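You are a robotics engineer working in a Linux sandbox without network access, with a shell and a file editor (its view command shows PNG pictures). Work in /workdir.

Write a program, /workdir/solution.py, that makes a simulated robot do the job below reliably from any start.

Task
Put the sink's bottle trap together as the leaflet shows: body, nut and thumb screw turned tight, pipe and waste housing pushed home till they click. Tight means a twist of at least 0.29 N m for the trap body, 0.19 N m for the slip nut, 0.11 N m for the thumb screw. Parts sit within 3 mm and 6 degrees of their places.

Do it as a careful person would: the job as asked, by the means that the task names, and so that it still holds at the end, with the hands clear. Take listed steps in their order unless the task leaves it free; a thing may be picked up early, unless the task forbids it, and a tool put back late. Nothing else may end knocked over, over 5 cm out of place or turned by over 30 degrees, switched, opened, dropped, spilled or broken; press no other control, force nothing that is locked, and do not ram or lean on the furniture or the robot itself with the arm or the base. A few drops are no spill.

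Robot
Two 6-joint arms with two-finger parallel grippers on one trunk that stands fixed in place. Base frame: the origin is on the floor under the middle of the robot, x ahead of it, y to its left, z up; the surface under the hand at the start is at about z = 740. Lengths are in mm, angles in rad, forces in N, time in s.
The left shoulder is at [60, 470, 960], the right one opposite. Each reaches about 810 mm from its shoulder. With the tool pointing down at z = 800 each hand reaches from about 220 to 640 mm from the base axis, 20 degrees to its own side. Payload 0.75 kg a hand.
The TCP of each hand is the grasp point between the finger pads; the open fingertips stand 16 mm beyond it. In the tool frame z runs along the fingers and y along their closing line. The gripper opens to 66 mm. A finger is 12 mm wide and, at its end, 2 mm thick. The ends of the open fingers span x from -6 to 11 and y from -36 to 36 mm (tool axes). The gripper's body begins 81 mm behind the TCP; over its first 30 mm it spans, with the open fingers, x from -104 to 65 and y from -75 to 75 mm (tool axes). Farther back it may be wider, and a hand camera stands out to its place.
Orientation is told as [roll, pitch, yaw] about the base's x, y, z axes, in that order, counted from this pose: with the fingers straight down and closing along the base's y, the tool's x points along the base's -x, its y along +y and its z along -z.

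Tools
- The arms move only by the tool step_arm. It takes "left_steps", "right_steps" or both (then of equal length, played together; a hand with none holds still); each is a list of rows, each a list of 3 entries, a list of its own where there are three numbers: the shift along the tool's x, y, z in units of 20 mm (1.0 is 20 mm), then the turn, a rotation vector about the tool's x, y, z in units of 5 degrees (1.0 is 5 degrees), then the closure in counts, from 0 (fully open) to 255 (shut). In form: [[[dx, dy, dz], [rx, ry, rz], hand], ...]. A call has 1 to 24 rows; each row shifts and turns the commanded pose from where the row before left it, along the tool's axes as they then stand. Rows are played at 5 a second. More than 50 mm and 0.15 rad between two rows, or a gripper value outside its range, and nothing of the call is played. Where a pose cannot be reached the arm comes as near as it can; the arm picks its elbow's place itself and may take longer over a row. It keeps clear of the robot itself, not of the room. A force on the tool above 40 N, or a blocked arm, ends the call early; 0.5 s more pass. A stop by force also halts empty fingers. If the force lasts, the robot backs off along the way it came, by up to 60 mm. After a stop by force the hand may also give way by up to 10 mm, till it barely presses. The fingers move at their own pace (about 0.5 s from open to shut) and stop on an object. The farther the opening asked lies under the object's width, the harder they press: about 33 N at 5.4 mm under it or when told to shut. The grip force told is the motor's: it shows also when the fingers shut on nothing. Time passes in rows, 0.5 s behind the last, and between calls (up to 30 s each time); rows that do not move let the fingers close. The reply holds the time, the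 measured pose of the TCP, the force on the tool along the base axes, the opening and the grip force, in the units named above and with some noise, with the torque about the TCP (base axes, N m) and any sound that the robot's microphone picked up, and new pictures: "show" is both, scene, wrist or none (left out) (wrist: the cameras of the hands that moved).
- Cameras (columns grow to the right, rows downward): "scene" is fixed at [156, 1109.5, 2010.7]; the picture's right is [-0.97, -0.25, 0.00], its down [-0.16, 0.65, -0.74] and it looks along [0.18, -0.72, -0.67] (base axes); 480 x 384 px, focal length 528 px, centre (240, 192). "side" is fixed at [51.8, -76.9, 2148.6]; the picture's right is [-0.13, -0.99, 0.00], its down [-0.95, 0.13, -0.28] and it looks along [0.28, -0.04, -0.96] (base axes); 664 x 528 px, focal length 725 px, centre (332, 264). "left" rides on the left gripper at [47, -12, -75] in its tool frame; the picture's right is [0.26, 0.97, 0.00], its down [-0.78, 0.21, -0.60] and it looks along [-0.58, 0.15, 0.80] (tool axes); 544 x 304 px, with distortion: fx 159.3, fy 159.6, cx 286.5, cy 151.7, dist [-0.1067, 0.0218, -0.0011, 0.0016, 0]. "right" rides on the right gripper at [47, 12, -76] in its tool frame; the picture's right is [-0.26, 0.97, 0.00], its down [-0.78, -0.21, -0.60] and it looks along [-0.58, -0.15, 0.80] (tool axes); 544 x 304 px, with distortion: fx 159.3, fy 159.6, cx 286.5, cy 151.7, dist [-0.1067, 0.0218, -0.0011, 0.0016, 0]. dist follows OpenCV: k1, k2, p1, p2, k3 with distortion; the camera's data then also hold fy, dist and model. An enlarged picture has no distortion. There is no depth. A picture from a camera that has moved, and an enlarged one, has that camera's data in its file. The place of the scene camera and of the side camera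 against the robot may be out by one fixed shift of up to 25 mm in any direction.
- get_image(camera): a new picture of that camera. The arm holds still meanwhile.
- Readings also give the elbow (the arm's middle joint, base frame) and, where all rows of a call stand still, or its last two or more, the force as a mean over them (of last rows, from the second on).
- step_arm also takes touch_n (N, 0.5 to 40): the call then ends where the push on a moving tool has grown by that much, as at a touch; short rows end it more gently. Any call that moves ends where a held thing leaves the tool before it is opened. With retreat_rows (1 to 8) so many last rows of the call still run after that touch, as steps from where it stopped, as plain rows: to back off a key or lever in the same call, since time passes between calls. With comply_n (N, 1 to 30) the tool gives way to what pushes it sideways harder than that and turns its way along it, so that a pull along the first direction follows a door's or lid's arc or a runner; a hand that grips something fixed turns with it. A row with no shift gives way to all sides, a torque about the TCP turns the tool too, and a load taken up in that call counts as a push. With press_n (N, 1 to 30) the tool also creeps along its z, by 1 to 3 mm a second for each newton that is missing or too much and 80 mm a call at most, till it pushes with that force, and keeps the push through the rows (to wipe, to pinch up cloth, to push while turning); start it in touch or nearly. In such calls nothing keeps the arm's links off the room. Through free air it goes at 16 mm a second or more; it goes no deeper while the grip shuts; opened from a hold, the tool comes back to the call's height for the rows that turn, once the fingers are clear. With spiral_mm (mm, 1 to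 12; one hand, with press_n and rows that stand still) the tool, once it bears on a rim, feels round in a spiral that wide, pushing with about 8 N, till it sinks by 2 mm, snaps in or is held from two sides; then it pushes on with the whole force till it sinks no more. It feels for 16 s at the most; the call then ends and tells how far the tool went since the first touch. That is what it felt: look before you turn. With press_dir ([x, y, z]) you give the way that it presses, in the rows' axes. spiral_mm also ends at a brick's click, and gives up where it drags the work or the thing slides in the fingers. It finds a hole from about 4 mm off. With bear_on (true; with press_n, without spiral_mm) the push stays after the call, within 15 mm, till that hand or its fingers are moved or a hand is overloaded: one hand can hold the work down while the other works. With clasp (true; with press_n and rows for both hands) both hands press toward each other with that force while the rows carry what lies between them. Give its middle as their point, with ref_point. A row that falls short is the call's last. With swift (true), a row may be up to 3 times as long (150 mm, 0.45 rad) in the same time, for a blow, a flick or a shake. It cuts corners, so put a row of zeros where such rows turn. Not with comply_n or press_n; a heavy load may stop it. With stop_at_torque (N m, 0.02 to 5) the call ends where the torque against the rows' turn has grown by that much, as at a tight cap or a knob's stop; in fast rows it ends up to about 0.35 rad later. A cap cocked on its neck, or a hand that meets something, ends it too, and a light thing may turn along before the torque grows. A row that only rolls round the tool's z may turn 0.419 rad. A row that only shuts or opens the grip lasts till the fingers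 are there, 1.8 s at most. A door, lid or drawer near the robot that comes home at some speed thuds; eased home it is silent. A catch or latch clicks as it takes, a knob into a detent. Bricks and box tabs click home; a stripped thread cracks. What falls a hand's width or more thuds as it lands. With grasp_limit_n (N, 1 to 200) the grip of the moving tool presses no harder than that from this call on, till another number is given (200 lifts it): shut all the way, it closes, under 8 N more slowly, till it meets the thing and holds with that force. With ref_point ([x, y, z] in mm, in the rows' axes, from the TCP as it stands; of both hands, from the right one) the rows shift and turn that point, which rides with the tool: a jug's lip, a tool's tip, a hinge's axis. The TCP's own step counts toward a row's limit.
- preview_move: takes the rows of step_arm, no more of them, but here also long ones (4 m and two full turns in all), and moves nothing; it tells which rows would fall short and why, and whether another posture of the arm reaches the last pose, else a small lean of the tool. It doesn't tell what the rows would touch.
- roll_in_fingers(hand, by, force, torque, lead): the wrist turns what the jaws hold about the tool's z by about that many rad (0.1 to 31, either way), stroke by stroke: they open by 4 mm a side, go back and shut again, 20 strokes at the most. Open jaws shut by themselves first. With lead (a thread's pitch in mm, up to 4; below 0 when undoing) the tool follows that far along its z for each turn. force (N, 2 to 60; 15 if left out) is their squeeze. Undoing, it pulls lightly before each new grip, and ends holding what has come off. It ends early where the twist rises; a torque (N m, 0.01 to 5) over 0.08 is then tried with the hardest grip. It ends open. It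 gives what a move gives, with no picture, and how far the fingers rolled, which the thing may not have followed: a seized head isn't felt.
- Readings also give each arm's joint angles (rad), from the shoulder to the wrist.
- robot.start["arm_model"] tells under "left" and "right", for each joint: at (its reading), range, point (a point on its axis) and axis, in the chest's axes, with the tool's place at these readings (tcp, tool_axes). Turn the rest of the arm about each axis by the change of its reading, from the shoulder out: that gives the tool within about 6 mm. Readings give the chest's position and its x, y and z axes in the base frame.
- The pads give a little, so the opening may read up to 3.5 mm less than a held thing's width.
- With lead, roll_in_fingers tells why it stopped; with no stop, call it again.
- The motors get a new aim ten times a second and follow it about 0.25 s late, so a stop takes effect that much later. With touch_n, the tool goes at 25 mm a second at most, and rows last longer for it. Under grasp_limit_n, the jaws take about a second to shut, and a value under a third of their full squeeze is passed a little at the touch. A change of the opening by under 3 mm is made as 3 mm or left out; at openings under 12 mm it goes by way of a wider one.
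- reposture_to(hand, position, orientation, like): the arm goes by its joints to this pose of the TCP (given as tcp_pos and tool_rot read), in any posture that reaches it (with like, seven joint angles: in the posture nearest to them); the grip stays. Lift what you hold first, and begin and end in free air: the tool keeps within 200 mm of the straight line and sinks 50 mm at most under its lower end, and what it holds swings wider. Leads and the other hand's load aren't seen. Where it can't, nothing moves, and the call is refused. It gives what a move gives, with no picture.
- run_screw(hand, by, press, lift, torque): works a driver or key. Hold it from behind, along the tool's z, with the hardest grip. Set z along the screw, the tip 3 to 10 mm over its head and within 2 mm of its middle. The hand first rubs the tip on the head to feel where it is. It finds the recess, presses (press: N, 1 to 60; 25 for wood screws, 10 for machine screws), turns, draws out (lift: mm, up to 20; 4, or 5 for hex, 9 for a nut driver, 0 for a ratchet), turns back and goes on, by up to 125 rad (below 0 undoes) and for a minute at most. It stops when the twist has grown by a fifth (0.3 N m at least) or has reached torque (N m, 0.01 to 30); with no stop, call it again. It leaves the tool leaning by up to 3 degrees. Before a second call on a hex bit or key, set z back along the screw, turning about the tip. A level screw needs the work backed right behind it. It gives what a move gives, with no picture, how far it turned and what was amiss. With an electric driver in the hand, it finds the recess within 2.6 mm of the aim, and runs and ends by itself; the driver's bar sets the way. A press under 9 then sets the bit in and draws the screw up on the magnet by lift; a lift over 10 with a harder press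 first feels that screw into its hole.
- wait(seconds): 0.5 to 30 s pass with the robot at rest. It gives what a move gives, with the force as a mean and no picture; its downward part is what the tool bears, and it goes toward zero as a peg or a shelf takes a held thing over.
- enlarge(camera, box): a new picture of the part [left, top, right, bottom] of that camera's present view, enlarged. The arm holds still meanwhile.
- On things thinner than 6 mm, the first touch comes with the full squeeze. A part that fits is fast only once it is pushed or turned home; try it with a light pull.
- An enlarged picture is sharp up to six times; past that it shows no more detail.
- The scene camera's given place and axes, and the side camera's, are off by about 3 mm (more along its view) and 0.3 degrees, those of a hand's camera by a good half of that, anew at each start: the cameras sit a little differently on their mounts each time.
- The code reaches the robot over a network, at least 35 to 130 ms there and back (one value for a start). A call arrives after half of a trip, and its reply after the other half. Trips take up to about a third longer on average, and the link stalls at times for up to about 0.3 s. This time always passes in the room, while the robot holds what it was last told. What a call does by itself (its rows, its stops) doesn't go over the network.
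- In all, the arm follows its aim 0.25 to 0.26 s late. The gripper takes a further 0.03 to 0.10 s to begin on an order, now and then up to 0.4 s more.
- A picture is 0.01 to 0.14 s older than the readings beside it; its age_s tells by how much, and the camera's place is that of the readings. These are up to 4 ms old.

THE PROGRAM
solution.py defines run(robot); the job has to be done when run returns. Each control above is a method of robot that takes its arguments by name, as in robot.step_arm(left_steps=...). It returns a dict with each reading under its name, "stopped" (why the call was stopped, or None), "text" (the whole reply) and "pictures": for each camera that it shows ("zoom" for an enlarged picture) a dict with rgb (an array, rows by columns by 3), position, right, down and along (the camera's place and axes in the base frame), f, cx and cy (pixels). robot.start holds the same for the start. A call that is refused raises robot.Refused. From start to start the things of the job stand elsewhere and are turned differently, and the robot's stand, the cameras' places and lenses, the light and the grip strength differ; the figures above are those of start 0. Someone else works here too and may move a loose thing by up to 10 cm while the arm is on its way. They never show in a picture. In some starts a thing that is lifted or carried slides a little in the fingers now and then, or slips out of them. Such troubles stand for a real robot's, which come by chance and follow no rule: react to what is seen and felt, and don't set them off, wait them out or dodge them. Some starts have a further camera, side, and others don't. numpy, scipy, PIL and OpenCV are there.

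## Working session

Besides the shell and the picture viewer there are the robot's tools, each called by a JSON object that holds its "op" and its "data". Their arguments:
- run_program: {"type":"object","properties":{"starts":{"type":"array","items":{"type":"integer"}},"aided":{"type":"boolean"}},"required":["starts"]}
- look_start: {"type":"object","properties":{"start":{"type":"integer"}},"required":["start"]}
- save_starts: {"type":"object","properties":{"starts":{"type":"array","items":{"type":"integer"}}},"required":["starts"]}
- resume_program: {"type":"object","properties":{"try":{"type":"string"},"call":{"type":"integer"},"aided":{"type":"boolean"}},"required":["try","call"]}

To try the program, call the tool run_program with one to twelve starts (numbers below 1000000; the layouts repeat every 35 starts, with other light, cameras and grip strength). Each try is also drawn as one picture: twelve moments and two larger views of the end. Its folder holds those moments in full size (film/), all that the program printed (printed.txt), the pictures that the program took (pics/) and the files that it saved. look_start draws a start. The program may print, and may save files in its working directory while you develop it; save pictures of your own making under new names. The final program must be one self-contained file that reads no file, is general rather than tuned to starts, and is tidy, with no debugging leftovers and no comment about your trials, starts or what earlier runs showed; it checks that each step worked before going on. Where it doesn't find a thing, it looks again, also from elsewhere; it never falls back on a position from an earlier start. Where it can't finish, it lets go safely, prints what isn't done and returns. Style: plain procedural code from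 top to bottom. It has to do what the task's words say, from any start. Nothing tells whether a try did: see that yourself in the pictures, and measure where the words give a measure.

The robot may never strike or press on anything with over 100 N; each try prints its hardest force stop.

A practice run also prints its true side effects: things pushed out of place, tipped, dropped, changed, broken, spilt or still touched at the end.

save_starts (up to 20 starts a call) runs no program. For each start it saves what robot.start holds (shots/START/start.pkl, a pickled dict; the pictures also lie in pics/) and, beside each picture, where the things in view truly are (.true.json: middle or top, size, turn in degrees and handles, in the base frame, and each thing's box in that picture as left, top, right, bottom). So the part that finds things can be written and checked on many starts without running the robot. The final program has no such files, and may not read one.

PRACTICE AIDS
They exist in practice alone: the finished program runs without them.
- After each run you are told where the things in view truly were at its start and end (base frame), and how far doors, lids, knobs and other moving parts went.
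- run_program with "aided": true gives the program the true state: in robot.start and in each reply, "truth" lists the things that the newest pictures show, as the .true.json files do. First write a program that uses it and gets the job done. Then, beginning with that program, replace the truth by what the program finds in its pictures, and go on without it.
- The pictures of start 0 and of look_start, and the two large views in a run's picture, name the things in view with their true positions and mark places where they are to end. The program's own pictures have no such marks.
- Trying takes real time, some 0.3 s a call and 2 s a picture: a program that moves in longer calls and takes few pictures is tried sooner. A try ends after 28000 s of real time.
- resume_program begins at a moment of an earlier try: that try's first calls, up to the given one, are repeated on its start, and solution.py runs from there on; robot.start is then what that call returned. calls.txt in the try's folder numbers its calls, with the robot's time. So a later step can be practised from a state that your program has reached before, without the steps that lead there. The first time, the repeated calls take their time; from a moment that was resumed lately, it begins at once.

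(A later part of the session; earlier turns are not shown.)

```bash
cd /workdir && cat src/3a_vision.py src/3b_finding.py
```

```text
# ---------------------------------------------------------------- pictures

def picture_pose(picture):
    return frame(rot(rotvec(np.c_[picture["right"], picture["down"], picture["along"]])), picture["position"])


def snapshot(hand, box):
    """An enlarged picture of a hand camera, with the arms' joints at that moment."""
    picture = state.robot.enlarge(camera=hand, box=[int(v) for v in box])["pictures"]["zoom"]
    state.joints[hand] = joints_near(hand, state.joints[hand], picture_pose(picture) @ inv(state.mount[hand]), .03)
    return Record(hand=hand, joints=dict(state.joints), widths=dict(state.width), rgb=np.asarray(picture["rgb"]),
                  f=picture["f"], centre=np.array([picture["cx"], picture["cy"]]), maps={})


def box_around(hand, points):
    """The part of a hand camera's picture that holds these points of the room."""
    lens = state.lens[hand]
    seen = apply(inv(tool_pose(hand) @ camera_mount(hand)), points)
    flat = np.clip(seen[:, :2] / np.maximum(seen[:, 2:], 10), -2, 2)
    r2 = (flat ** 2).sum(1, keepdims=True)
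    pixels = lens["f"] * flat * (1 + lens["dist"][0] * r2 + lens["dist"][1] * r2 ** 2) + [lens["cx"], lens["cy"]]
    size = np.array(np.shape(lens["rgb"])[1::-1])
    span = size * np.clip((np.ptp(pixels, axis=0) / size).max(), 1 / 6, 1)
    corner = np.clip((pixels.min(0) + pixels.max(0) - span) / 2, 0, size - span)
    return np.r_[corner, corner + span]


def project(view, points):
    return view.f * points[..., :2] / points[..., 2:] + view.centre


def edge_normals(view, points, ways):
    along = unit(project(view, points + .1 * ways) - project(view, points))
    return np.c_[along[:, 1], -along[:, 0]]


def pixel_effect(view, points, normals, about):
    """How far each point's image moves along its normal for a twist of the thing."""
    push = view.f / points[:, 2:] * np.c_[normals, -(normals * points[:, :2]).sum(1) / points[:, 2]]
    return np.c_[push, np.cross(points - about, push)]


def in_picture(view, points):
    pixels = project(view, points)
    return ((pixels > 2) & (pixels < np.array(view.rgb.shape[1::-1]) - 3)).all(1) & (points[:, 2] > 10)


def in_glare(view, points):
    """Which points fall where sunlight has burnt the picture out."""
    if "glare" not in view.maps:
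        view.maps["glare"] = cv2.erode(view.rgb.min(2), np.ones((7, 7))) > 238
    columns, rows = np.round(project(view, points)).astype(int).T
    return view.maps["glare"][rows, columns]


def unhidden(view, points, others=()):
    """Which points (camera frame) are not behind a finger, the other arm or another thing."""
    to_camera = inv(tool_pose(view.hand, view.joints[view.hand]) @ camera_mount(view.hand))
    free = np.ones(len(points), bool)
    for hand in HANDS:
        for corners in finger_points(view.widths[hand]):
            planes = ConvexHull(apply(to_camera @ tool_pose(hand, view.joints[hand]), corners)).equations
            slope = points @ planes[:, :3].T + 1e-9
            cut = (1.2 - planes[:, 3]) / slope
            free &= np.where(slope < 0, cut, 0).max(1) > np.where(slope > 0, cut, 1).min(1)
    centres, radii = arm_balls(OTHER[view.hand], view.joints[OTHER[view.hand]], 0)
    centres, ways = apply(to_camera, centres[radii > 10]), unit(points)
    along = np.clip(ways @ centres.T, 0, norm(points, axis=1, keepdims=True))
    free &= (norm(along[..., None] * ways[:, None] - centres, axis=2) > radii[radii > 10]).all(1)
    for other in others:
        pose = expected_view(other, view)[0]
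        middle = apply(pose, other.shape.middle)
        if len(points) and norm(np.cross(ways, middle), axis=1).min() < other.shape.size:
            hits = ray_hits(other.shape, apply(inv(pose), points), -ways @ pose[:3, :3])
            free &= ~((hits > 1) & (hits < norm(points, axis=1, keepdims=True))).any(1)
    return free


PAD = 200


def edge_maps(view, scale):
    """The picture's edges at a smaller scale, one padded map for each of twelve directions."""
    if scale not in view.maps:
        small = cv2.resize(view.rgb, None, fx=scale, fy=scale, interpolation=cv2.INTER_AREA)
        small = cv2.GaussianBlur(small.astype(np.float32), (0, 0), .6)
        gx, gy = cv2.Scharr(small, -1, 1, 0) / 32, cv2.Scharr(small, -1, 0, 1) / 32
        a, b = (gx * gx - gy * gy).sum(2), (2 * gx * gy).sum(2)
        strength = np.hypot(a, b) / (.35 + small.mean(2) / 150) ** 2
        strength, way = strength / (strength + 36), np.arctan2(b, a)
        maps = [strength * (np.maximum(np.cos(way - k * PI / 6), 0) ** 4 - .15) for k in range(12)]
        view.maps[scale] = np.array([np.pad(cv2.GaussianBlur(m, (0, 0), 1), PAD) for m in maps], np.float32)
    return view.maps[scale]


def shift_scores(view, scale, points, ways, weights, radius):
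    """How well an outline matches the picture's edges at each shift up to radius (scaled pixels)."""
    maps = edge_maps(view, scale)
    windows = np.lib.stride_tricks.sliding_window_view(maps, (2 * radius + 1,) * 2, axis=(1, 2))
    normals = edge_normals(view, points, ways)
    way = np.round(np.arctan2(normals[:, 1], normals[:, 0]) * 12 / PI).astype(int) % 12
    corner = np.round((project(view, points) + .5) * scale - .5).astype(int) + PAD - radius
    corner = np.clip(corner, 0, np.array(windows.shape[2:0:-1]) - 1)
    return np.tensordot(weights.astype(np.float32), windows[way, corner[:, 1], corner[:, 0]], 1) / weights.sum()


def clear_outline(view, shape, pose, gap, others):
    points, ways, weights = outline(shape, pose, gap)
    keep = in_picture(view, points) & unhidden(view, points, others)
    keep[keep] = ~in_glare(view, points[keep])
    return points[keep], ways[keep], weights[keep], weights[keep].sum() / weights.sum()


def rough_fit(view, shape, pose, cov, others):
    """Searches the poses that the belief allows for the one whose outline matches best."""
    middle = apply(pose, shape.middle)
    points, ways, weights, _ = clear_outline(view, shape, pose, 2.5, others)
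    if len(points) < 12:
        return pose
    scale = min(1.0, round(1.4 * middle[2] / view.f, 2))
    effect = scale * np.array([pixel_effect(view, points, np.tile(n, (len(points), 1)), middle) for n in np.eye(2)])
    slide = effect.mean(1)
    slide_cov = slide @ cov @ slide.T + .01 * np.eye(2)
    per_slide = cov @ slide.T @ np.linalg.inv(slide_cov)
    rest = np.linalg.cholesky(cov - per_slide @ slide @ cov + 1e-10 * np.eye(6))
    across = scale * pixel_effect(view, points, edge_normals(view, points, ways), middle)
    _, sizes, modes = np.linalg.svd(across @ rest / np.sqrt(len(points)), full_matrices=False)
    radius = int(np.clip(3 * np.sqrt(slide_cov.diagonal().max()), 1, 70))
    slides = np.stack(np.meshgrid(*[np.arange(-radius, radius + 1)] * 2), -1)
    penalty = ((slides @ np.linalg.inv(slide_cov)) * slides).sum(2)
    counts = [min(int(2.2 * size + .3), most) for size, most in zip(sizes, (5, 2, 1))]
    best = (-np.inf, pose)
    for amounts in itertools.product(*[np.arange(-n, n + 1) * 2.6 / (n + .5) for n in counts]):
        twist = rest @ (amounts @ modes[:3])
        move = twisted(np.eye(4), twist, middle)
        scores = shift_scores(view, scale, apply(move, points), ways @ move[:3, :3].T, weights, radius)
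        scores = scores - .004 * (penalty + np.dot(amounts, amounts))
        if scores.max() > best[0]:
            best = (scores.max(), twisted(pose, twist + per_slide @ slides.reshape(-1, 2)[scores.argmax()], middle))
    return best[1]


def edges_across(image, pixels, normals, span):
    """The four strongest edges on a line across each outline point: offsets and strengths."""
    steps = np.arange(-span - 1.5, span + 1.6, .5)
    colours = 0
    for aside in (-1.5, 0, 1.5):
        start = pixels + aside * np.c_[-normals[:, 1], normals[:, 0]]
        at = (start[:, None] + steps[:, None] * normals[:, None]).astype(np.float32)
        colours = colours + cv2.remap(image, at[..., 0], at[..., 1], cv2.INTER_CUBIC, borderMode=cv2.BORDER_REPLICATE) / 3
    contrast = norm(colours[:, 2:] - colours[:, :-2], axis=2) / (.35 + colours[:, 1:-1].mean(2) / 150)
    a, b, c = contrast[:, :-2], contrast[:, 1:-1], contrast[:, 2:]
    peaks = np.where((b > a) & (b >= c), b, 0)
    offsets = steps[2:-2] + np.clip(.25 * (a - c) / np.minimum(a - 2 * b + c, -1e-6), -1, 1)
    order = np.argsort(-peaks, 1)[:, :4]
    return np.take_along_axis(offsets, order, 1), np.take_along_axis(peaks, order, 1)


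def match(view, thing, others=()):
    """Fits the thing's outline to a picture. The result's support is the share of it found as edges."""
    shape = thing.shape
    expected, by_arms, by_own = expected_view(thing, view)
    by_arms = by_arms - by_own @ thing.gain
    sight = apply(expected, shape.middle)
    noise = np.diag([.12] * 3 + [.012] * 3) ** 2
    noise[:3, :3] += np.outer(sight, sight) * (.2 / shape.size) ** 2
    cov = by_arms @ state.errors_cov @ by_arms.T + by_own @ thing.cov @ by_own.T + 4 * noise
    belief = np.linalg.inv(cov)
    pose = rough_fit(view, shape, expected, cov, others)
    if norm(pose_gap(shape, pose, expected) * np.repeat([1, shape.size], 3)) > 4:
        pose = rough_fit(view, shape, pose, np.linalg.inv(belief + np.diag([.1] * 3 + [100] * 3)), others)
    image = cv2.GaussianBlur(view.rgb.astype(np.float32), (0, 0), .7)
    zoom = view.f / sight[2]
    result = Record(hand=view.hand, joints=view.joints, support=0, share=0, age=0, pose=pose, surprise=0)
    for slack in (.6 * zoom + .5, .3 * zoom + .6, .15 * zoom + .6, .05 * zoom + .65, .05 * zoom + .65):
        points, ways, weights, result.share = clear_outline(view, shape, pose, 1, others)
        if len(points) < 30:
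            return result
        middle = apply(pose, shape.middle)
        normals = edge_normals(view, points, ways)
        offsets, strengths = edges_across(image, project(view, points), normals, int(3 * slack + 2))
        quality = strengths ** 2 / (strengths ** 2 + 36) * np.sqrt(strengths / (strengths[:, :1] + 1e-6))
        effect = pixel_effect(view, points, normals, middle)
        moved, twist = pose_gap(shape, pose, expected), np.zeros(6)
        for _ in range(8):
            odds = quality * np.exp(-.5 * ((offsets - (effect @ twist)[:, None]) / slack) ** 2)
            odds *= weights[:, None] / (odds.sum(1, keepdims=True) + .15)
            normal, pull = effect.T * odds.sum(1) @ effect / 4, effect.T @ (odds * offsets).sum(1) / 4
            twist = np.linalg.solve(normal + belief, pull - belief @ moved)
        result.pose, pose = pose, twisted(pose, twist, middle)
    result.offset = np.linalg.solve(normal + np.diag([1e-4] * 3 + [1] * 3), pull)
    result.weight = np.linalg.solve(np.eye(6) + normal @ noise, normal)
    by_direction = np.linalg.solve(normals.T * weights @ normals + np.eye(2), normals.T * odds.sum(1) @ normals)
    result.support = min(odds.sum() / weights.sum(), np.linalg.eigvals(by_direction).real.min() + .1)
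    result.surprise = (moved + twist) @ belief @ (moved + twist)
    return result


# ---------------------------------------------------------------- finding parts in a picture

# The leans of its axis (degrees) at which a part comes to rest; the first is how it is laid out.
RESTS = {"bowl": (0, 180, 84), "seal": (0, 18), "body": (91, 0, 180), "washer": (0, 23), "nut": (0, 180, 90),
         "pipe": (87.4, 0, 180), "housing": (0, 180, 72, 90), "gasket": (0, 18), "strainer": (0, 180, 38, 160),
         "screw": (90, 180, 68)}
RINGS = ("seal", "washer", "gasket")
PEG_HEIGHT = 10.0


def resting_poses(shape, lean, level):
    """The part's poses at rest over the origin, in steps of yaw."""
    steps = max(1, int(max(shape.size, 32) * np.sin(lean)))
    for roll in (1.31, -1.31) if steps > 1 and shape.hull[:, 0].max() > 40 else (0,):
        for yaw in np.arange(steps) * 2 * PI / steps:
            turn = rot(Z * yaw) @ rot(Y * lean) @ rot(Z * roll)
            yield frame(turn, np.r_[-(turn @ shape.middle)[:2], level - (shape.hull @ turn[2]).min()])


def from_above(view):
    """The picture redrawn as if its camera looked straight down, at two pixels to the mm."""
    camera = tool_pose(view.hand, view.joints[view.hand]) @ camera_mount(view.hand)
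    above = frame(pointing(0), camera[:3, 3])
    height = camera[2, 3] - BOARD_TOP - 15
    lens = np.array([[view.f, 0, view.centre[0]], [0, view.f, view.centre[1]], [0, 0, 1]])
    warp = np.diag([2 * height, 2 * height, 1]) @ (inv(above) @ camera)[:3, :3] @ np.linalg.inv(lens)
    rows, columns = view.rgb.shape[:2]
    corners = np.array([[0, 0, 1], [columns, 0, 1], [0, rows, 1], [columns, rows, 1]]) @ warp.T
    corners = np.clip(corners[:, :2] / np.maximum(corners[:, 2:], .05), -1000, 1000)
    low = corners.min(0)
    warp = np.array([[1, 0, -low[0]], [0, 1, -low[1]], [0, 0, 1]]) @ warp
    rgb = cv2.warpPerspective(view.rgb, warp, (np.ptp(corners, axis=0) + 9).astype(int).tolist(),
                              borderMode=cv2.BORDER_REPLICATE)
    return Record(rgb=rgb, f=2 * height, centre=-low, maps={}, pose=above, to_view=inv(camera) @ above)


def busy_spots(view, top):
    """Places on the table where edges of many directions meet, as they do on a part."""
    maps = np.maximum(edge_maps(top, .35)[:, PAD:-PAD, PAD:-PAD], 0)
    busy = np.sort([cv2.GaussianBlur(m, (0, 0), 13) for m in maps], axis=0)[:8].mean(0)
    rows, columns = np.nonzero((busy == cv2.dilate(busy, np.ones((25, 25)))) & (busy > .0025))
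    points = np.c_[np.c_[columns, rows] / .35 - top.centre, np.full(len(rows), top.f)] / 2
    seen = apply(top.to_view, points)
    spots = apply(top.pose, points)[in_picture(view, seen) & unhidden(view, seen)]
    return spots[(spots[:, 0] > 170) & (spots[:, 0] < 780) & (np.abs(spots[:, 1]) < 680)]


def tints(rgb):
    """Redness and yellowness of colours, free of their brightness."""
    light = np.log(rgb + 8.0)
    return light[..., :2] - light[..., 1:]


def wood_tint(views):
    """The board's tint in a camera, by which that camera's colour cast is allowed for."""
    tint = tints(np.array([view.rgb[::4, ::4] for view in views])).reshape(-1, 2)
    warmth = tint @ [.5, .85]
    return np.median(tint[warmth > np.percentile(warmth, 90) - .2], 0)


def coloured_like(name, hand, rgb):
    """Which of these pixels have the colour of the part or of paper."""
    red, yellow = np.moveaxis(tints(rgb) - state.wood[hand], -1, 0)
    cool, crimson = -(1.05 * red + 1.75 * yellow), red - .55 * yellow
    light, burnt = np.log(rgb.mean(-1) + 8), rgb.min(-1) > 225
    if name == "seal":
        return (light < np.percentile(light, 65) - .55) & (cool < 1.9) & (crimson < .2)
    if name == "washer":
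        return cool > 1.9
    if name == "gasket":
        return crimson > .17
    if name == "screw":
        return (yellow > .15) & (crimson < -.13)
    if name == "paper":
        return (np.abs(cool - .95) < .3) & (np.abs(crimson) < .07) & ~burnt
    return (cool > .55) & (cool < 2) & (crimson < .17) | burnt


def colour_match(name, view, shape, pose):
    """From 0 to 1: the part's colour inside its outline, none in its bore, and no leaflet round it."""
    middle = apply(pose, shape.middle)
    across = unit(np.cross(middle, X))
    grid = np.linspace(-1.3, 1.3, 27) * shape.size
    points = (middle + grid[:, None, None] * across + grid[:, None] * unit(np.cross(middle, across))).reshape(-1, 3)
    points = points[in_picture(view, points) & unhidden(view, points)]
    inside = np.isfinite(ray_hits(shape, apply(inv(pose), points), unit(points) @ pose[:3, :3])).any(1)
    pixels = np.round(project(view, points)).astype(int)
    sides = ConvexHull(project(view, apply(pose, shape.hull))).equations
    outside = (pixels @ sides[:, :2].T + sides[:, 2]).max(1) > -1
    if inside.sum() < 5 or outside.sum() < 5:
        return 0
    rgb = view.rgb[pixels[:, 1], pixels[:, 0]]
    like = coloured_like(name, view.hand, rgb)
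    bore = ~inside & ~outside
    merit = like[inside].mean() * (1 - .6 * like[bore].sum() / (bore.sum() + 15))
    return merit * (1 - .8 * coloured_like("paper", view.hand, rgb)[outside].mean())


def best_rests(top, name, lean, spot):
    """The few resting poses near a spot whose outlines match the edges best, with their scores."""
    shape = state.shapes[name]
    scale, radius = (.35, 26) if shape.size > 25 else (.6, 40)
    scored = []
    for pose in resting_poses(shape, np.radians(lean), BOARD_TOP + PEG_HEIGHT * (name in state.on_pegs)):
        pose = inv(top.pose) @ shift(spot * [1, 1, 0]) @ pose
        scores = shift_scores(top, scale, *outline(shape, pose, shape.size / 10), radius)
        row, column = np.unravel_index(scores.argmax(), scores.shape)
        scored.append((scores.max(), shift(np.r_[column - radius, row - radius, 0] / (2 * scale)) @ pose))
    return sorted(scored, key=lambda pair: -pair[0])[:3]


def candidates(view, wanted, spots=None):
    """Likely poses in one picture for the wanted parts, {name: leans}, at given spots or anywhere."""
    top = from_above(view)
    spots = busy_spots(view, top) if spots is None else spots
    found = []
    for name, leans in wanted.items():
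        shape = state.shapes[name]
        colour = cv2.blur(coloured_like(name, view.hand, top.rgb[::4, ::4]).astype(np.float32), (35, 35))
        bests = []
        for spot, lean in itertools.product(spots, leans):
            pixel = project(top, apply(inv(top.pose), spot)).astype(int) // 4
            column, row = np.clip(pixel, 0, np.array(colour.shape[::-1]) - 1)
            if colour[row, column] > (.15 if shape.size > 40 else .015):
                bests += [(score * colour_match(name, view, shape, top.to_view @ pose), top.pose @ pose)
                          for score, pose in best_rests(top, name, lean, spot)]
        for score, pose in sorted(bests, key=lambda pair: -pair[0])[:5 + len(leans) // 3]:
            sway = .03 if len(leans) < 5 else .1
            thing = new_thing(name, pose, [3, 3, 6, sway, sway, .12])
            _, by_arms, by_own = expected_view(thing, view)
            thing.gain = np.linalg.solve(by_own, by_arms)
            sighting = match(view, thing) if score > .03 else None
            if sighting and sighting.share > .5:
                seen = top.pose @ inv(top.to_view) @ sighting.pose
                merit = sighting.support ** 2 * colour_match(name, view, shape, sighting.pose) * sighting.share ** .3
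                found.append(Record(name=name, pose=seen, place=apply(seen, shape.middle), merit=merit, sighting=sighting))
    view.maps = {}
    return sorted(found, key=lambda candidate: -candidate.merit)
```

```bash
cd /workdir && cat src/2_parts.py; cat dev/dbg.py; cat dev/full.py build.sh s.sh l.sh m.sh
```

```text
# ---------------------------------------------------------------- the parts' shapes

TABLE_TOP, BOARD_TOP = 740.0, 752.0

# Sections of the round parts: radius, height, and whether that corner shows as an edge
# (-1: neither it nor the side that follows is a real outline).
PROFILES = {
    "bowl": [(0, 0, 0), (26, 0, 1), (26, 27, 0), (29, 27, 1), (29, 30, 1), (24.3, 30, 0), (24.3, 41.2, 1),
             (23, 43, 1), (20.9, 43, 1), (20.9, 3, 0), (0, 3, 0)],
    "seal": [(25, 0, 0), (28.5, 0, 1), (28.5, 3, 1), (25, 3, 1)],
    "body": [(25.4, 0, 1), (28.5, 0, 1), (28.5, 14.2, 1), (27.8, 14.2, 0), (27.7, 59.7, 1), (25.6, 61.7, 1),
             (23.1, 61.7, 0), (23.1, 78, 1), (20.7, 78, 1), (20.7, 75.7, 0), (16.4, 75.7, 1), (16.4, 58, 0),
             (24.7, 58, 0)],
    "washer": [(16.4, 0, 0), (20.5, 0, 1), (20.5, 6, 1), (17.5, 6, 1), (16.4, 5, 1)],
    "nut": [(24.2, 0, 1), (27.5, 0, 1), (27.5, 18, 1), (26.5, 19, 0), (18, 19, 1), (16.4, 18, 0), (16.4, 16, 1),
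            (24.2, 16, 0)],
    "pipe": [(13, 0, 1), (15, 0, 1), (16, 1.2, 1), (16, 67, 0), (19, 67, 1), (19, 71, 1), (16, 71, 0),
             (16, 83.8, 1), (15, 85, 1), (13, 85, 1)],
    "housing": [(16.7, 0, 0), (19.8, 0, 1), (19.8, 18.4, 0), (28.5, 27, 1), (28.5, 36, 1), (21.2, 36, 0),
                (21.2, 38, 1), (20.4, 39, 1), (18.2, 39, 1), (18.2, 20, 0)],
    "gasket": [(22, 0, 1), (28.5, 0, 1), (28.5, 4, 1), (22, 4, 1)],
    "strainer": [(3.8, 0, 0), (17, 0, 1), (17, 9.5, 0), (29, 9.5, 1), (29, 11, 0), (28.2, 12, 1), (16.4, 12, 1),
                 (15.6, 11, 0), (15.6, 2, 0), (3.8, 2, 1)],
    "screw": [(0, 0, 0), (2, 0, 1), (3, 1, 0), (3, 14, 0), (7, 14, 1), (7, 25, 0), (12, 25, 1), (12, 36.2, 1),
              (11, 37, 1), (0, 37, 0)],
    "block": [(3.7, 0, 0), (15, 0, -1), (15, 16, 0), (3.7, 16, 1)],
    **{ring + " peg": [(0, 0, 0), (radius, 0, 0), (radius, 12, 0), (radius - 1, 13, 1), (0, 13, 0)]
       for ring, radius in (("seal", 23.6), ("washer", 15.3), ("gasket", 20.8))},
}
FIXTURES = {"seal peg": (-60, 130), "washer peg": (-60, 220), "gasket peg": (-60, -130), "block": (-10, -310)}
BOARD_HALF = np.array([170, 380])
OUTLET = [(12.4, 20, 0), (16.1, 20, 0), (16.1, 51.6, 1), (12.4, 51.6, 1)]
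BOSS = [(3, 20, 0), (7, 20, -1), (7, 28, 1), (3.3, 28, 1)]


def make_shape(pieces, lines=()):
    """Round pieces, each with its pose in the shape's frame, and straight edges."""
    pieces = [(np.array(profile, float), pose) for profile, pose in pieces]
    rims = [apply(pose, [r * heading(yaw) + z * Z for r, z, _ in profile for yaw in np.arange(16) * PI / 8])
            for profile, pose in pieces]
    points = np.vstack(rims + [np.array(line) for line in lines])
    hull = points[ConvexHull(points).vertices]
    middle = Z * (hull[:, 2].min() + hull[:, 2].max()) / 2
    drums = [(inv(pose), np.array([(max(a[0], b[0]), a[1], b[1]) for a, b in zip(profile, profile[1:]) if b[1] > a[1]]))
             for profile, pose in pieces]
    return Record(pieces=pieces, lines=lines, hull=hull, drums=drums, middle=middle, height=hull[:, 2].max(),
                  size=norm(hull - middle, axis=1).max())


def part_shape(name):
    pieces, lines = [(PROFILES[name], np.eye(4))], []
    if name == "body":
        pieces.append((OUTLET, frame(rot(Y * PI / 2), Z * 37.7)))
    if name == "housing":
        pieces.append((BOSS, np.eye(4)))
    if name == "block":
        corners = [21.2 * heading(PI / 4 + k * PI / 2) + 16 * Z for k in range(5)]
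        lines = list(zip(corners, corners[1:]))
    return make_shape(pieces, lines)


SHAPES = {name: part_shape(name) for name in PROFILES}


def ray_hits(shape, origins, ways):
    """How far along each ray it crosses the shape's faces (nan for a miss)."""
    found = []
    for profile, pose in shape.pieces:
        a, b = profile[:, :2], np.roll(profile[:, :2], -1, 0)
        flat = a[:, 1] == b[:, 1]
        slope = (b[:, 0] - a[:, 0]) / np.where(flat, 1, b[:, 1] - a[:, 1])
        px, py, pz = apply(inv(pose), origins).T[:, :, None]
        dx, dy, dz = (ways @ pose[:3, :3]).T[:, :, None]
        r0, r1 = a[:, 0] + slope * (pz - a[:, 1]), slope * dz
        qa, qb, qc = dx * dx + dy * dy - r1 * r1, px * dx + py * dy - r0 * r1, px * px + py * py - r0 * r0
        with np.errstate(all="ignore"):
            root = np.sqrt(qb * qb - qa * qc)
            for t in ((root - qb) / qa, (-root - qb) / qa):
                z = pz + t * dz
                found.append(np.where(~flat & ((z - a[:, 1]) * (z - b[:, 1]) <= 0), t, np.nan))
            t = (a[flat, 1] - pz) / dz
            r = np.hypot(px + t * dx, py + t * dy)
            found.append(np.where((r - a[flat, 0]) * (r - b[flat, 0]) <= 0, t, np.nan))
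    return np.hstack(found)


def piece_edges(profile, eye, gap):
    """Rows of point, direction and outward normal along a round piece's rims and flanks."""
    sides = np.roll(profile[:, :2], -1, 0) - profile[:, :2]
    lengths = norm(sides, axis=1)
    normals = np.c_[sides[:, 1], -sides[:, 0]] / lengths[:, None]
    rows = []
    for i, (r, z, shows) in enumerate(profile):
        if shows > 0:
            count = max(12, int(2 * PI * r / gap))
            yaw = np.arange(count) * 2 * PI / count
            out = np.stack([np.cos(yaw), np.sin(yaw), 0 * yaw], 1)
            corner = normals[i] + normals[i - 1]
            rows.append(np.stack([r * out + z * Z, out @ skew(-Z), corner[0] * out + corner[1] * Z], 1))
        if shows >= 0 and normals[i, 0] > .3 and lengths[i] > 1.2:
            cosine = (r - normals[i, 1] / normals[i, 0] * (eye[2] - z)) / (norm(eye[:2]) + 1e-9)
            for sign in (1, -1) if abs(cosine) < 1 else ():
                out = heading(np.arctan2(eye[1], eye[0]) + sign * np.arccos(cosine))
                along = sides[i, 0] * out + sides[i, 1] * Z
                count = max(1, int(lengths[i] / gap))
                flank = np.tile([r * out + z * Z, along / lengths[i], normals[i, 0] * out + normals[i, 1] * Z],
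                                (count, 1, 1))
                flank[:, 0] += (np.arange(count)[:, None] + .5) / count * along
                rows.append(flank)
    return np.concatenate(rows)


def outline(shape, pose, gap):
    """The edges that a camera sees of a shape at this pose in its frame: points, directions, weights."""
    eye = inv(pose)[:3, 3]
    rows = []
    for profile, place in shape.pieces:
        rows.append(piece_edges(profile, apply(inv(place), eye), gap) @ place[:3, :3].T)
        rows[-1][:, 0] += place[:3, 3]
    for a, b in shape.lines:
        rows.append([[point, unit(b - a), Z] for point in np.linspace(a, b, int(norm(b - a) / gap))])
    points, ways, normals = np.concatenate(rows).transpose(1, 0, 2)
    hits = ray_hits(shape, points + .03 * normals, unit(eye - points))
    seen = ~(hits > 0).any(1)
    weights = np.where(~(hits < 0).any(1), 1, np.where((hits > -1.5).any(1), .4, .8))
    return apply(pose, points[seen]), ways[seen] @ pose[:3, :3].T, weights[seen]


# A finger's corners in the tool frame, y counted outward from its pad.
FINGER = np.array([(x, y, z) for xs, ys, z in (((-6, 8), (0, 3), 16), ((-19, 19), (2, 28), -40), ((-21, 21), (0, 42), -70))
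                   for x in xs for y in ys], float)


def finger_points(width):
    """Points on the outside of each finger, the closer together the nearer its tip."""
    rims = [np.vstack([rim, (rim[:2] + rim[2:]) / 2]) for rim in FINGER.reshape(3, 4, 3)]
    points = np.vstack([rims[0] + (rims[1] - rims[0]) * part for part in (0, .07, .15, .25, .35, .5, .7, 1)] + rims[2:])
    return [(points + Y * width / 2) * [1, sign, 1] - .7 * Y for sign in (1, -1)]


# ---------------------------------------------------------------- where things are

def new_thing(name, pose, spread, hand=None):
    """A belief about a part's pose: in the room, or in the tool frame of the hand that holds it."""
    shape = state.shapes[name]
    spread = np.array(spread, float)
    return Record(name=name, shape=shape, hand=hand, guess=pose, spread=spread, twist=np.zeros(6), sightings=[],
                  pivot=12 * Z if hand else apply(pose, shape.middle), gain=np.zeros((6, 36)), cov=np.diag(spread ** 2))


def own_pose(thing):
    return twisted(thing.guess, thing.twist, thing.pivot)


def pose_of(thing):
    return tool_pose(thing.hand) @ own_pose(thing) if thing.hand else own_pose(thing)


def middle_of(thing):
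    return apply(pose_of(thing), thing.shape.middle)


def arm_effect(hand, joints, point):
    """How a point that rides on the tool moves with the arm's joint and foot errors."""
    _, axes, places = chain(hand, joints + state.errors[ERROR_SLOT[hand]][:6])
    return np.hstack([np.vstack([np.cross(axes, point - places).T, axes.T]), carry_twist(SHOULDER[hand], point)])


def expected_view(thing, view):
    """The thing's pose in a camera's frame, and how that depends on the arms' errors and its own."""
    tool = tool_pose(view.hand, view.joints[view.hand])
    camera = tool @ camera_mount(view.hand)
    parent = tool_pose(thing.hand, view.joints[thing.hand]) if thing.hand else np.eye(4)
    pose = parent @ own_pose(thing)
    middle = apply(pose, thing.shape.middle)
    by_arms = np.zeros((6, 36))
    by_arms[:, ERROR_SLOT[view.hand]] = -np.hstack([arm_effect(view.hand, view.joints[view.hand], middle),
                                                    carry_twist(camera[:3, 3], middle) @ turn_twist(tool[:3, :3])])
    if thing.hand:
        by_arms[:, ERROR_SLOT[thing.hand]][:, :12] += arm_effect(thing.hand, view.joints[thing.hand], middle)
    by_own = carry_twist(apply(parent, thing.pivot + thing.twist[:3]), middle) @ turn_twist(parent[:3, :3])
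    to_camera = turn_twist(camera[:3, :3].T)
    return inv(camera) @ pose, to_camera @ by_arms, to_camera @ by_own


def pose_gap(shape, a, b):
    """The twist about the shape's middle that leads from pose b to pose a."""
    return np.r_[apply(a, shape.middle) - apply(b, shape.middle), rotvec(a @ inv(b))]


def adjust(rounds=2):
    """Fits the arms' errors and the things' poses to all sightings so far."""
    for _ in range(rounds):
        normal, pull = np.diag(ERROR_SPREAD ** -2), -state.errors / ERROR_SPREAD ** 2
        for thing in state.sighted:
            block, side = np.zeros((42, 42)), np.zeros(42)
            for sighting in thing.sightings:
                pose, by_arms, by_own = expected_view(thing, sighting)
                miss = sighting.offset - pose_gap(thing.shape, pose, sighting.pose)
                sighting.misfit = miss @ sighting.weight @ miss
                effect = np.hstack([by_arms, by_own])
                weighed = effect.T @ sighting.weight / (1 + sighting.age * sighting.misfit / 20)
                block += weighed @ effect
                side += weighed @ miss
                sighting.age = 1
            thing.cov = np.linalg.inv(block[36:, 36:] + np.diag(thing.spread ** -2))
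            thing.gain = thing.cov @ block[36:, :36]
            step = thing.cov @ (side[36:] - thing.twist / thing.spread ** 2)
            thing.twist = thing.twist + step
            normal += block[:36, :36] - block[:36, 36:] @ thing.gain
            pull += side[:36] - block[:36, 36:] @ step
        state.errors_cov = np.linalg.inv(normal)
        step = state.errors_cov @ pull
        state.errors = state.errors + step
        for thing in state.sighted:
            thing.twist = thing.twist - thing.gain @ step


def add_sighting(thing, sighting):
    if not thing.sightings:
        state.sighted.append(thing)
        if not thing.hand:  # Where on the table a part was expected tells nothing about the arms.
            thing.spread[:2] = 30
    thing.sightings.append(sighting)
    adjust()


# ======== dev only
import pickle, time, os, traceback, sys
DEV_LINE=sys._getframe().f_lineno
np.set_printoptions(linewidth=200, suppress=True, precision=2)
TRUE_NAMES={'trap bowl':'bowl','bowl seal':'seal','pipe washer':'washer','waste gasket':'gasket','slip nut':'nut','inlet pipe':'pipe','waste housing':'housing','waste strainer':'strainer','thumb screw':'screw','trap body':'body','trap board':'board','trap leaflet':'leaflet'}
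VIEWS=[]; LOG=[]; TRUTH={}; CALLS=[0]; NOISY=[-9]
def say(*a):
    with open('o.txt','a') as f: print(*a,file=f)
class Spy:
    def __init__(s,robot): s.r=robot; s.start=robot.start; s.Refused=robot.Refused; s.eat(robot.start)
    def eat(s,r):
        for t in r.get('truth') or []: TRUTH[TRUE_NAMES.get(t['name'],t['name'])]=t
    def __getattr__(s,n):
        def f(**k):
            CALLS[0]+=1
            r=getattr(s.r,n)(**k); s.eat(r)
            if n not in('enlarge','get_image'):
                x=[l for l in r['text'].split('\n') if not l.startswith(('right_','chest','left_','time','truth')) and 'joints allow' not in l]
                if x or r['stopped']:
                    if CALLS[0]>NOISY[0]+2 or r['stopped'] or 'heard' in r['text']: say('   !!',CALLS[0],*[l.replace('; the commanded pose is now the measured one','').replace(', approached as far as the arm can','') for l in x or [r['stopped']]])
                    NOISY[0]=CALLS[0]
                h=k.get('hand') or ('left' if 'left_steps' in k else 'right')
                note(r);q=state.joints[h];c=read_joints(h,state.aim[h]);p=tool_pose(h)[:3,3];F=np.array(r[h+'_force']);b=bearing(h,p)
                LOG.append(dict(call=CALLS[0],hand=h,q=q,aim=state.aim[h],F=F,M=r[h+'_moment'],n=len(k.get(h+'_steps',[])),rows=k.get(h+'_steps'),stopped=r['stopped'],t=r['time']))
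                with open('moves.txt','a') as g: print(CALLS[0],n[:4] if n!='step_arm' else '',h[0],len(k.get(h+'_steps',[])),f'r{reach(h,p):.1f} t{b*550:.1f} z{p[2]:.1f} F {F@heading(b):.0f} {F@heading(b+PI/2):.0f} {F[2]:.1f} Mz',r[h+'_moment'][2],'w',r[h+'_gripper_width'],r[h+'_grip_force'],f'q6 {q[5]:.2f} lag',*((q-c)*1e3).round().astype(int) if c is not None else '',*[f'{a}={b}' for a,b in k.items() if 'steps' not in a],x or '',file=g)
            return r
        return f
def _peek(r,h):
    q=np.array(r[h+'_joint angles'])[[0,1,3,4,5,6]];q[[0,3,5]]*=-SIDE[h];return q
_snapshot=snapshot
def snapshot(hand,box):
    v=_snapshot(hand,box); v.truth=dict(TRUTH); v.call=CALLS[0]; v.tag=[]; v.dots=[]; cv2.imwrite(f'v{v.call}.png',v.rgb[...,::-1])
    VIEWS.append(Record(**{k:x for k,x in vars(v).items() if k not in('rgb','maps')})); return v
def dump():
    pickle.dump(LOG,open('log.pkl','wb'))
    pickle.dump(dict(views=[{k:x for k,x in vars(v).items() if k!='maps'} for v in VIEWS],mount=state.mount,errors=state.errors,wood=state.wood,cov=state.errors_cov),open('views.pkl','wb'))
def outside(P,rad,cam=None):
    cam=cam or ('side' if 'side' in state.lens else 'scene');c=state.lens[cam];d=apply(inv(picture_pose(c)),P)
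    u=c['f']*d[:2]/d[2]+[c['cx'],c['cy']];r=c['f']*rad/d[2]
    return state.robot.enlarge(camera=cam,box=[int(max(x,0)) for x in np.r_[u-r,u+r]])
def tr(n):
    t=TRUTH[n];return f"{n} {t['centre']} yaw {t['yaw']} tilt {t['tilt']} z {t['foot_top_z']}"
_edge_maps=edge_maps;_kept=[]
def edge_maps(view,scale):
    if not any(v is view for v in _kept):
        _kept.append(view)
        if len(_kept)>2: _kept.pop(0).maps={}
    return _edge_maps(view,scale)
def _dots(view,shape,pose):
    try: view.__dict__.setdefault('dots',[]).append(project(view,clear_outline(view,shape,pose,1.5,())[0]).astype(np.float32))
    except Exception: pass
def desc(n):
    t=state.things[n];P=pose_of(t);s=f"{n} at {P[:3,3].round(1)} tilt {np.degrees(angle(P[:3,2],Z)):.1f}"
    if t.hand: O=own_pose(t);s+=f" in hand {O[:3,3].round(1)} axis {(O[:3,2]*57.3).round(1)}"
    return s
_match=match;LAST=[]
def match(view,thing,others=()):
    s=_match(view,thing,others);LAST.append(s);del LAST[:-30];return s
_sight=sight
def sight(view,name,spread=None,guesses=()):
    del LAST[:];old=state.things[name];ok=_sight(view,name,spread,guesses);LAST[1:]=sorted(LAST[1:],key=lambda s:s.support)[-1:];view.tag.append(name+('' if ok else '?'));t=state.things[name]
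    _dots(view,t.shape,t.sightings[-1].pose if ok else LAST[-1].pose)
    say(f"#{view.call} {view.hand[0]} sight {'ok' if ok else 'FAIL'}{' new' if t is not old else ''}",' '.join(f's{s.support:.2f} h{s.share:.2f} x{s.surprise:.0f}' for s in LAST),desc(name));return ok
_identify=identify
def identify(hand,place,names,*a):
    before=set(state.things);ok=_identify(hand,place,names,*a);say(f'#{CALLS[0]} identify',place.round(),set(state.things)-before or 'NOTHING');return ok
def checkpoint(tag):
    say(f'== checkpoint {tag} call {CALLS[0]} t {state.reply["time"]}')
    pickle.dump(({k:v for k,v in vars(state).items() if k not in('robot',)},CALLS[0],TRUTH),open(f'cp_{tag}.pkl','wb'))
def restore(robot):
    """Loads the checkpoint whose readings match this start, if any."""
    import glob
    if robot.start['time']==0: _start_up(Spy(robot));return False
    for f in sorted(glob.glob('/workdir/runs/*/cp_*.pkl'),reverse=True):
        o=open(os.path.dirname(f)+'/o.txt').read();tag=os.path.basename(f)[3:-4]
        t=[float(l.split()[-1]) for l in o.split('\n') if l.startswith(f'== checkpoint {tag} ')]
        if not t or abs(t[-1]-robot.start['time'])>40: continue
        d,c,T=pickle.load(open(f,'rb'))
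        if all(norm(np.subtract(d['reply'][h+'_tcp_pos'],robot.start[h+'_tcp_pos']))<.9 for h in HANDS):
            vars(state).update(d);state.heard="";CALLS[0]=c;TRUTH.update(T);state.robot=Spy(robot);note(robot.start);say('restored',f);upgrade();return True
    raise RuntimeError('no checkpoint %s %s'%(robot.start['time'],robot.start['left_tcp_pos']))
_steer=steer
def steer(hand,tip,target,*a,**k):
    c=CALLS[0];ok=_steer(hand,tip,target,*a,**k);m=apply(tool_pose(hand),tip)-target;q=state.joints[hand][0]
    say(f'#{CALLS[0]} {hand[0]} steer {CALLS[0]-c} steps {"ok" if ok else "HIT"} rad {m@heading(q):.1f} tan {m@heading(q+PI/2):.1f} z {m[2]:.1f} F {state.reply[hand+"_force"]} reach {reach(hand,target):.0f}');return ok
_pick=pick
def pick(hand,name,grip):
    T=pose_of(state.things[name])@grip.pose;say(f'#{CALLS[0]} PICK {name} {hand} w {grip.width} wall {grip.wall} tilt {np.degrees(angle(T[:3,2],-Z)):.0f} slant {T[2,1]:.2f} cost {grip.cost:.2f}')
    _pick(hand,name,grip);say('   width',state.width[hand],state.reply[hand+'_grip_force'])
def photo(hand,P,rad,tag):
    v=picture_of(hand,P,rad);v.tag.append(tag);return v
def turn_no(first):
    import glob
    return len([d for d in glob.glob('/workdir/runs/*/film.png') if int(d.split('/')[3][:3])>=first])
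def inhand(hand,name,tag,z0=10):
    v=photo(hand,apply(tool_pose(hand),Z*z0),42,tag);best=None
    for z in (z0-4,z0,z0+4):
        for p in (-.5,-.25,0,.25,.5):
            s=_match(v,new_thing(name,frame(rot(Y*(PI+p)),[1,0,z])@shift(-SHAPES[name].middle),[2,1,3,.05,.12,.05],hand))
            if best is None or s.support>best.support: best=s
    O=camera_mount(hand)@best.pose;return f's{best.support:.2f} mid {apply(O,SHAPES[name].middle).round(1)} ax {(O[:2,2]*57.3).round()}'
def S(seat): return f'seat {seat[:3,3].round(1)} tilt {np.degrees(angle(seat[:3,2],Z)):.1f} bowl {stack_pose()[:3,3].round(1)}'
def upgrade():
    state.holds=dict(HOLDS);state.heard=""
    if not isinstance(getattr(state,'grip',None),dict): g=getattr(state,'grip',None);state.grip={h:g if held_by(h) else None for h in HANDS}
_back_off=back_off
def back_off(hand,*a,**k):
    c=len(LOG);p=apply(tool_pose(hand),FINGERTIPS);w=approach_way(tool_pose(hand));_back_off(hand,*a,**k);q=state.joints[hand][0]
    D=np.array([apply(tool_pose(hand,l['q']),FINGERTIPS)-p for l in LOG[c:]]);D-=np.outer(D@w,w)
    if np.abs(D[:-1]).max()>2: say(f'#{CALLS[0]} back_off rad',(D@heading(q)).round(1),'tan',np.abs(D[:-1]@heading(q+PI/2)).max().round(1))
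def cp(tag): pause('right');checkpoint(tag)
_stroke=stroke
def stroke(*a):
    c=len(LOG);ok=_stroke(*a);say(f'#{CALLS[0]} stroke',ok,f'drag {state.drag}',' '.join(f"{l['q'][5]:.2f}:{l['M'][2]:.2f}" for l in LOG[c:]),'w',state.width['right']);return ok
def T(*ns): state.robot.get_image(camera='scene');say('   T',*[tr(n) for n in ns])
def resync(hand):
    for k in range(8):
        if not slide(hand,Z*(3 if k%4<2 else -3),touch_n=.5): return
    say('no resync')
_press=press
def press(hand,*a):
    c=len(LOG);p=tool_pose(hand)[:3,3];ok=_press(hand,*a);h=heading(state.joints[hand][0])
    say(f'#{CALLS[0]} press',ok,' '.join(f"{l['F'][2]:.0f}:{(tool_pose(hand,l['q'])[:3,3]-p)@h:.1f}/{tool_pose(hand,l['q'])[2,3]-p[2]:.1f}" for l in LOG[c:]));return ok

def tru(n): return tr(n) if n in TRUTH else n+' ?'
_recover=recover;NREC=[0]
def recover(trouble,keep):
    say(f'#{CALLS[0]} TROUBLE',trouble,'>'.join(f.name for f in traceback.extract_tb(trouble.__traceback__)[1:] if f.lineno<DEV_LINE))
    if TRUTH:
        for c in ('scene','side'):
            if c in state.lens: state.robot.get_image(camera=c)
        say('   T',*[tru(n) for n in {'bowl',getattr(trouble,'name','bowl'),list(STEPS)[len(state.done)]}])
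    state.trouble=(getattr(trouble,'name',None),str(trouble));cp(f't{CALLS[0]}');state.trouble=None;dump();_recover(trouble,keep)
_seat_of=seat_of
def seat_of(name):
    s=_seat_of(name);say(f'#{CALLS[0]} SEAT',name,S(s));return s
_carry_out=carry_out
def carry_out(name):
    if name in state.done: return
    _carry_out(name);cp(name);dump()
    if name==LAST_STEP: raise Trouble('enough')
_survey=survey
def survey():
    if not hasattr(state,'board'): _survey();cp('survey')
    elif getattr(state,'trouble',None):
        n,t=state.trouble;state.trouble=None;_recover(Lost(n) if n else Trouble(t),1)
_put_down=put_down
def put_down(hand,name,pose):
    say(f'#{CALLS[0]} PUT {name} at',pose[:3,3].round(),'lean',np.degrees(angle(pose[:3,2],Z)).round());_put_down(hand,name,pose)
_steady=steady
def steady(name):
    _steady(name);g=state.grip[HELPER];say(f'#{CALLS[0]} STEADY h {g.height} lift {g.lift} w {state.width[HELPER]}')
_start_up=start_up;_run=run;LAST_STEP=None
def start_up(robot): pass
def run(robot):
    try: restore(robot);_run(state.robot);say('END done',len(state.done),'t',state.reply['time'],'cpu',time.process_time().__round__())
    except Exception: say('EXC',traceback.format_exc()[-900:]);print('EXC')
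    finally: dump()

#!/bin/bash
# ./build.sh            -> final;  ./build.sh exp.py -> with dev tools and an experiment
cd /workdir; cat src/[1-9]*.py > solution.py
if [ -n "$1" ]; then cat dev/dbg.py "$@" >> solution.py; fi
python -c "compile(open('solution.py').read(),'s','exec')"
#!/bin/bash
# s.sh [n newest runs]: troubles of each
cd /workdir; date +%H:%M
for R in $(ls -d runs/* | tail -${1:-1}); do echo "$R: $(grep '^== checkpoint' $R/o.txt | grep -v ' t[0-9]* call' | tail -1 | cut -d' ' -f3-) $(grep '^END' $R/o.txt)"; grep -E "${G:-TROUBLE|EXC|!!|   T }" $R/o.txt | head -${N:-8} | cut -c1-${W:-200}; done
#!/bin/bash
# l.sh run from to : log lines between calls
cd /workdir; awk -v a=$2 -v b=$3 '{ if (match($0,/^#[0-9]+/)) c=substr($0,2,RLENGTH-1)+0; else if (match($0,/!! [0-9]+/)) c=substr($0,RSTART+3,RLENGTH-3)+0; if (c>=a && c<=b) print }' runs/$1/o.txt | grep -v -E "${V:-^$}" | sed -e 's/  */ /g; s/\[ /[/g; s/ \]/]/g; s/ sight//; s/ steps//' | cut -c1-${W:-150}
#!/bin/bash
cd /workdir; awk -v a=$2 -v b=$3 -v s=${4:-1} '$1>=a && $1<=b && (n++%s==0)' runs/$1/moves.txt | sed 's/  */ /g' | cut -c1-${W:-110}
```

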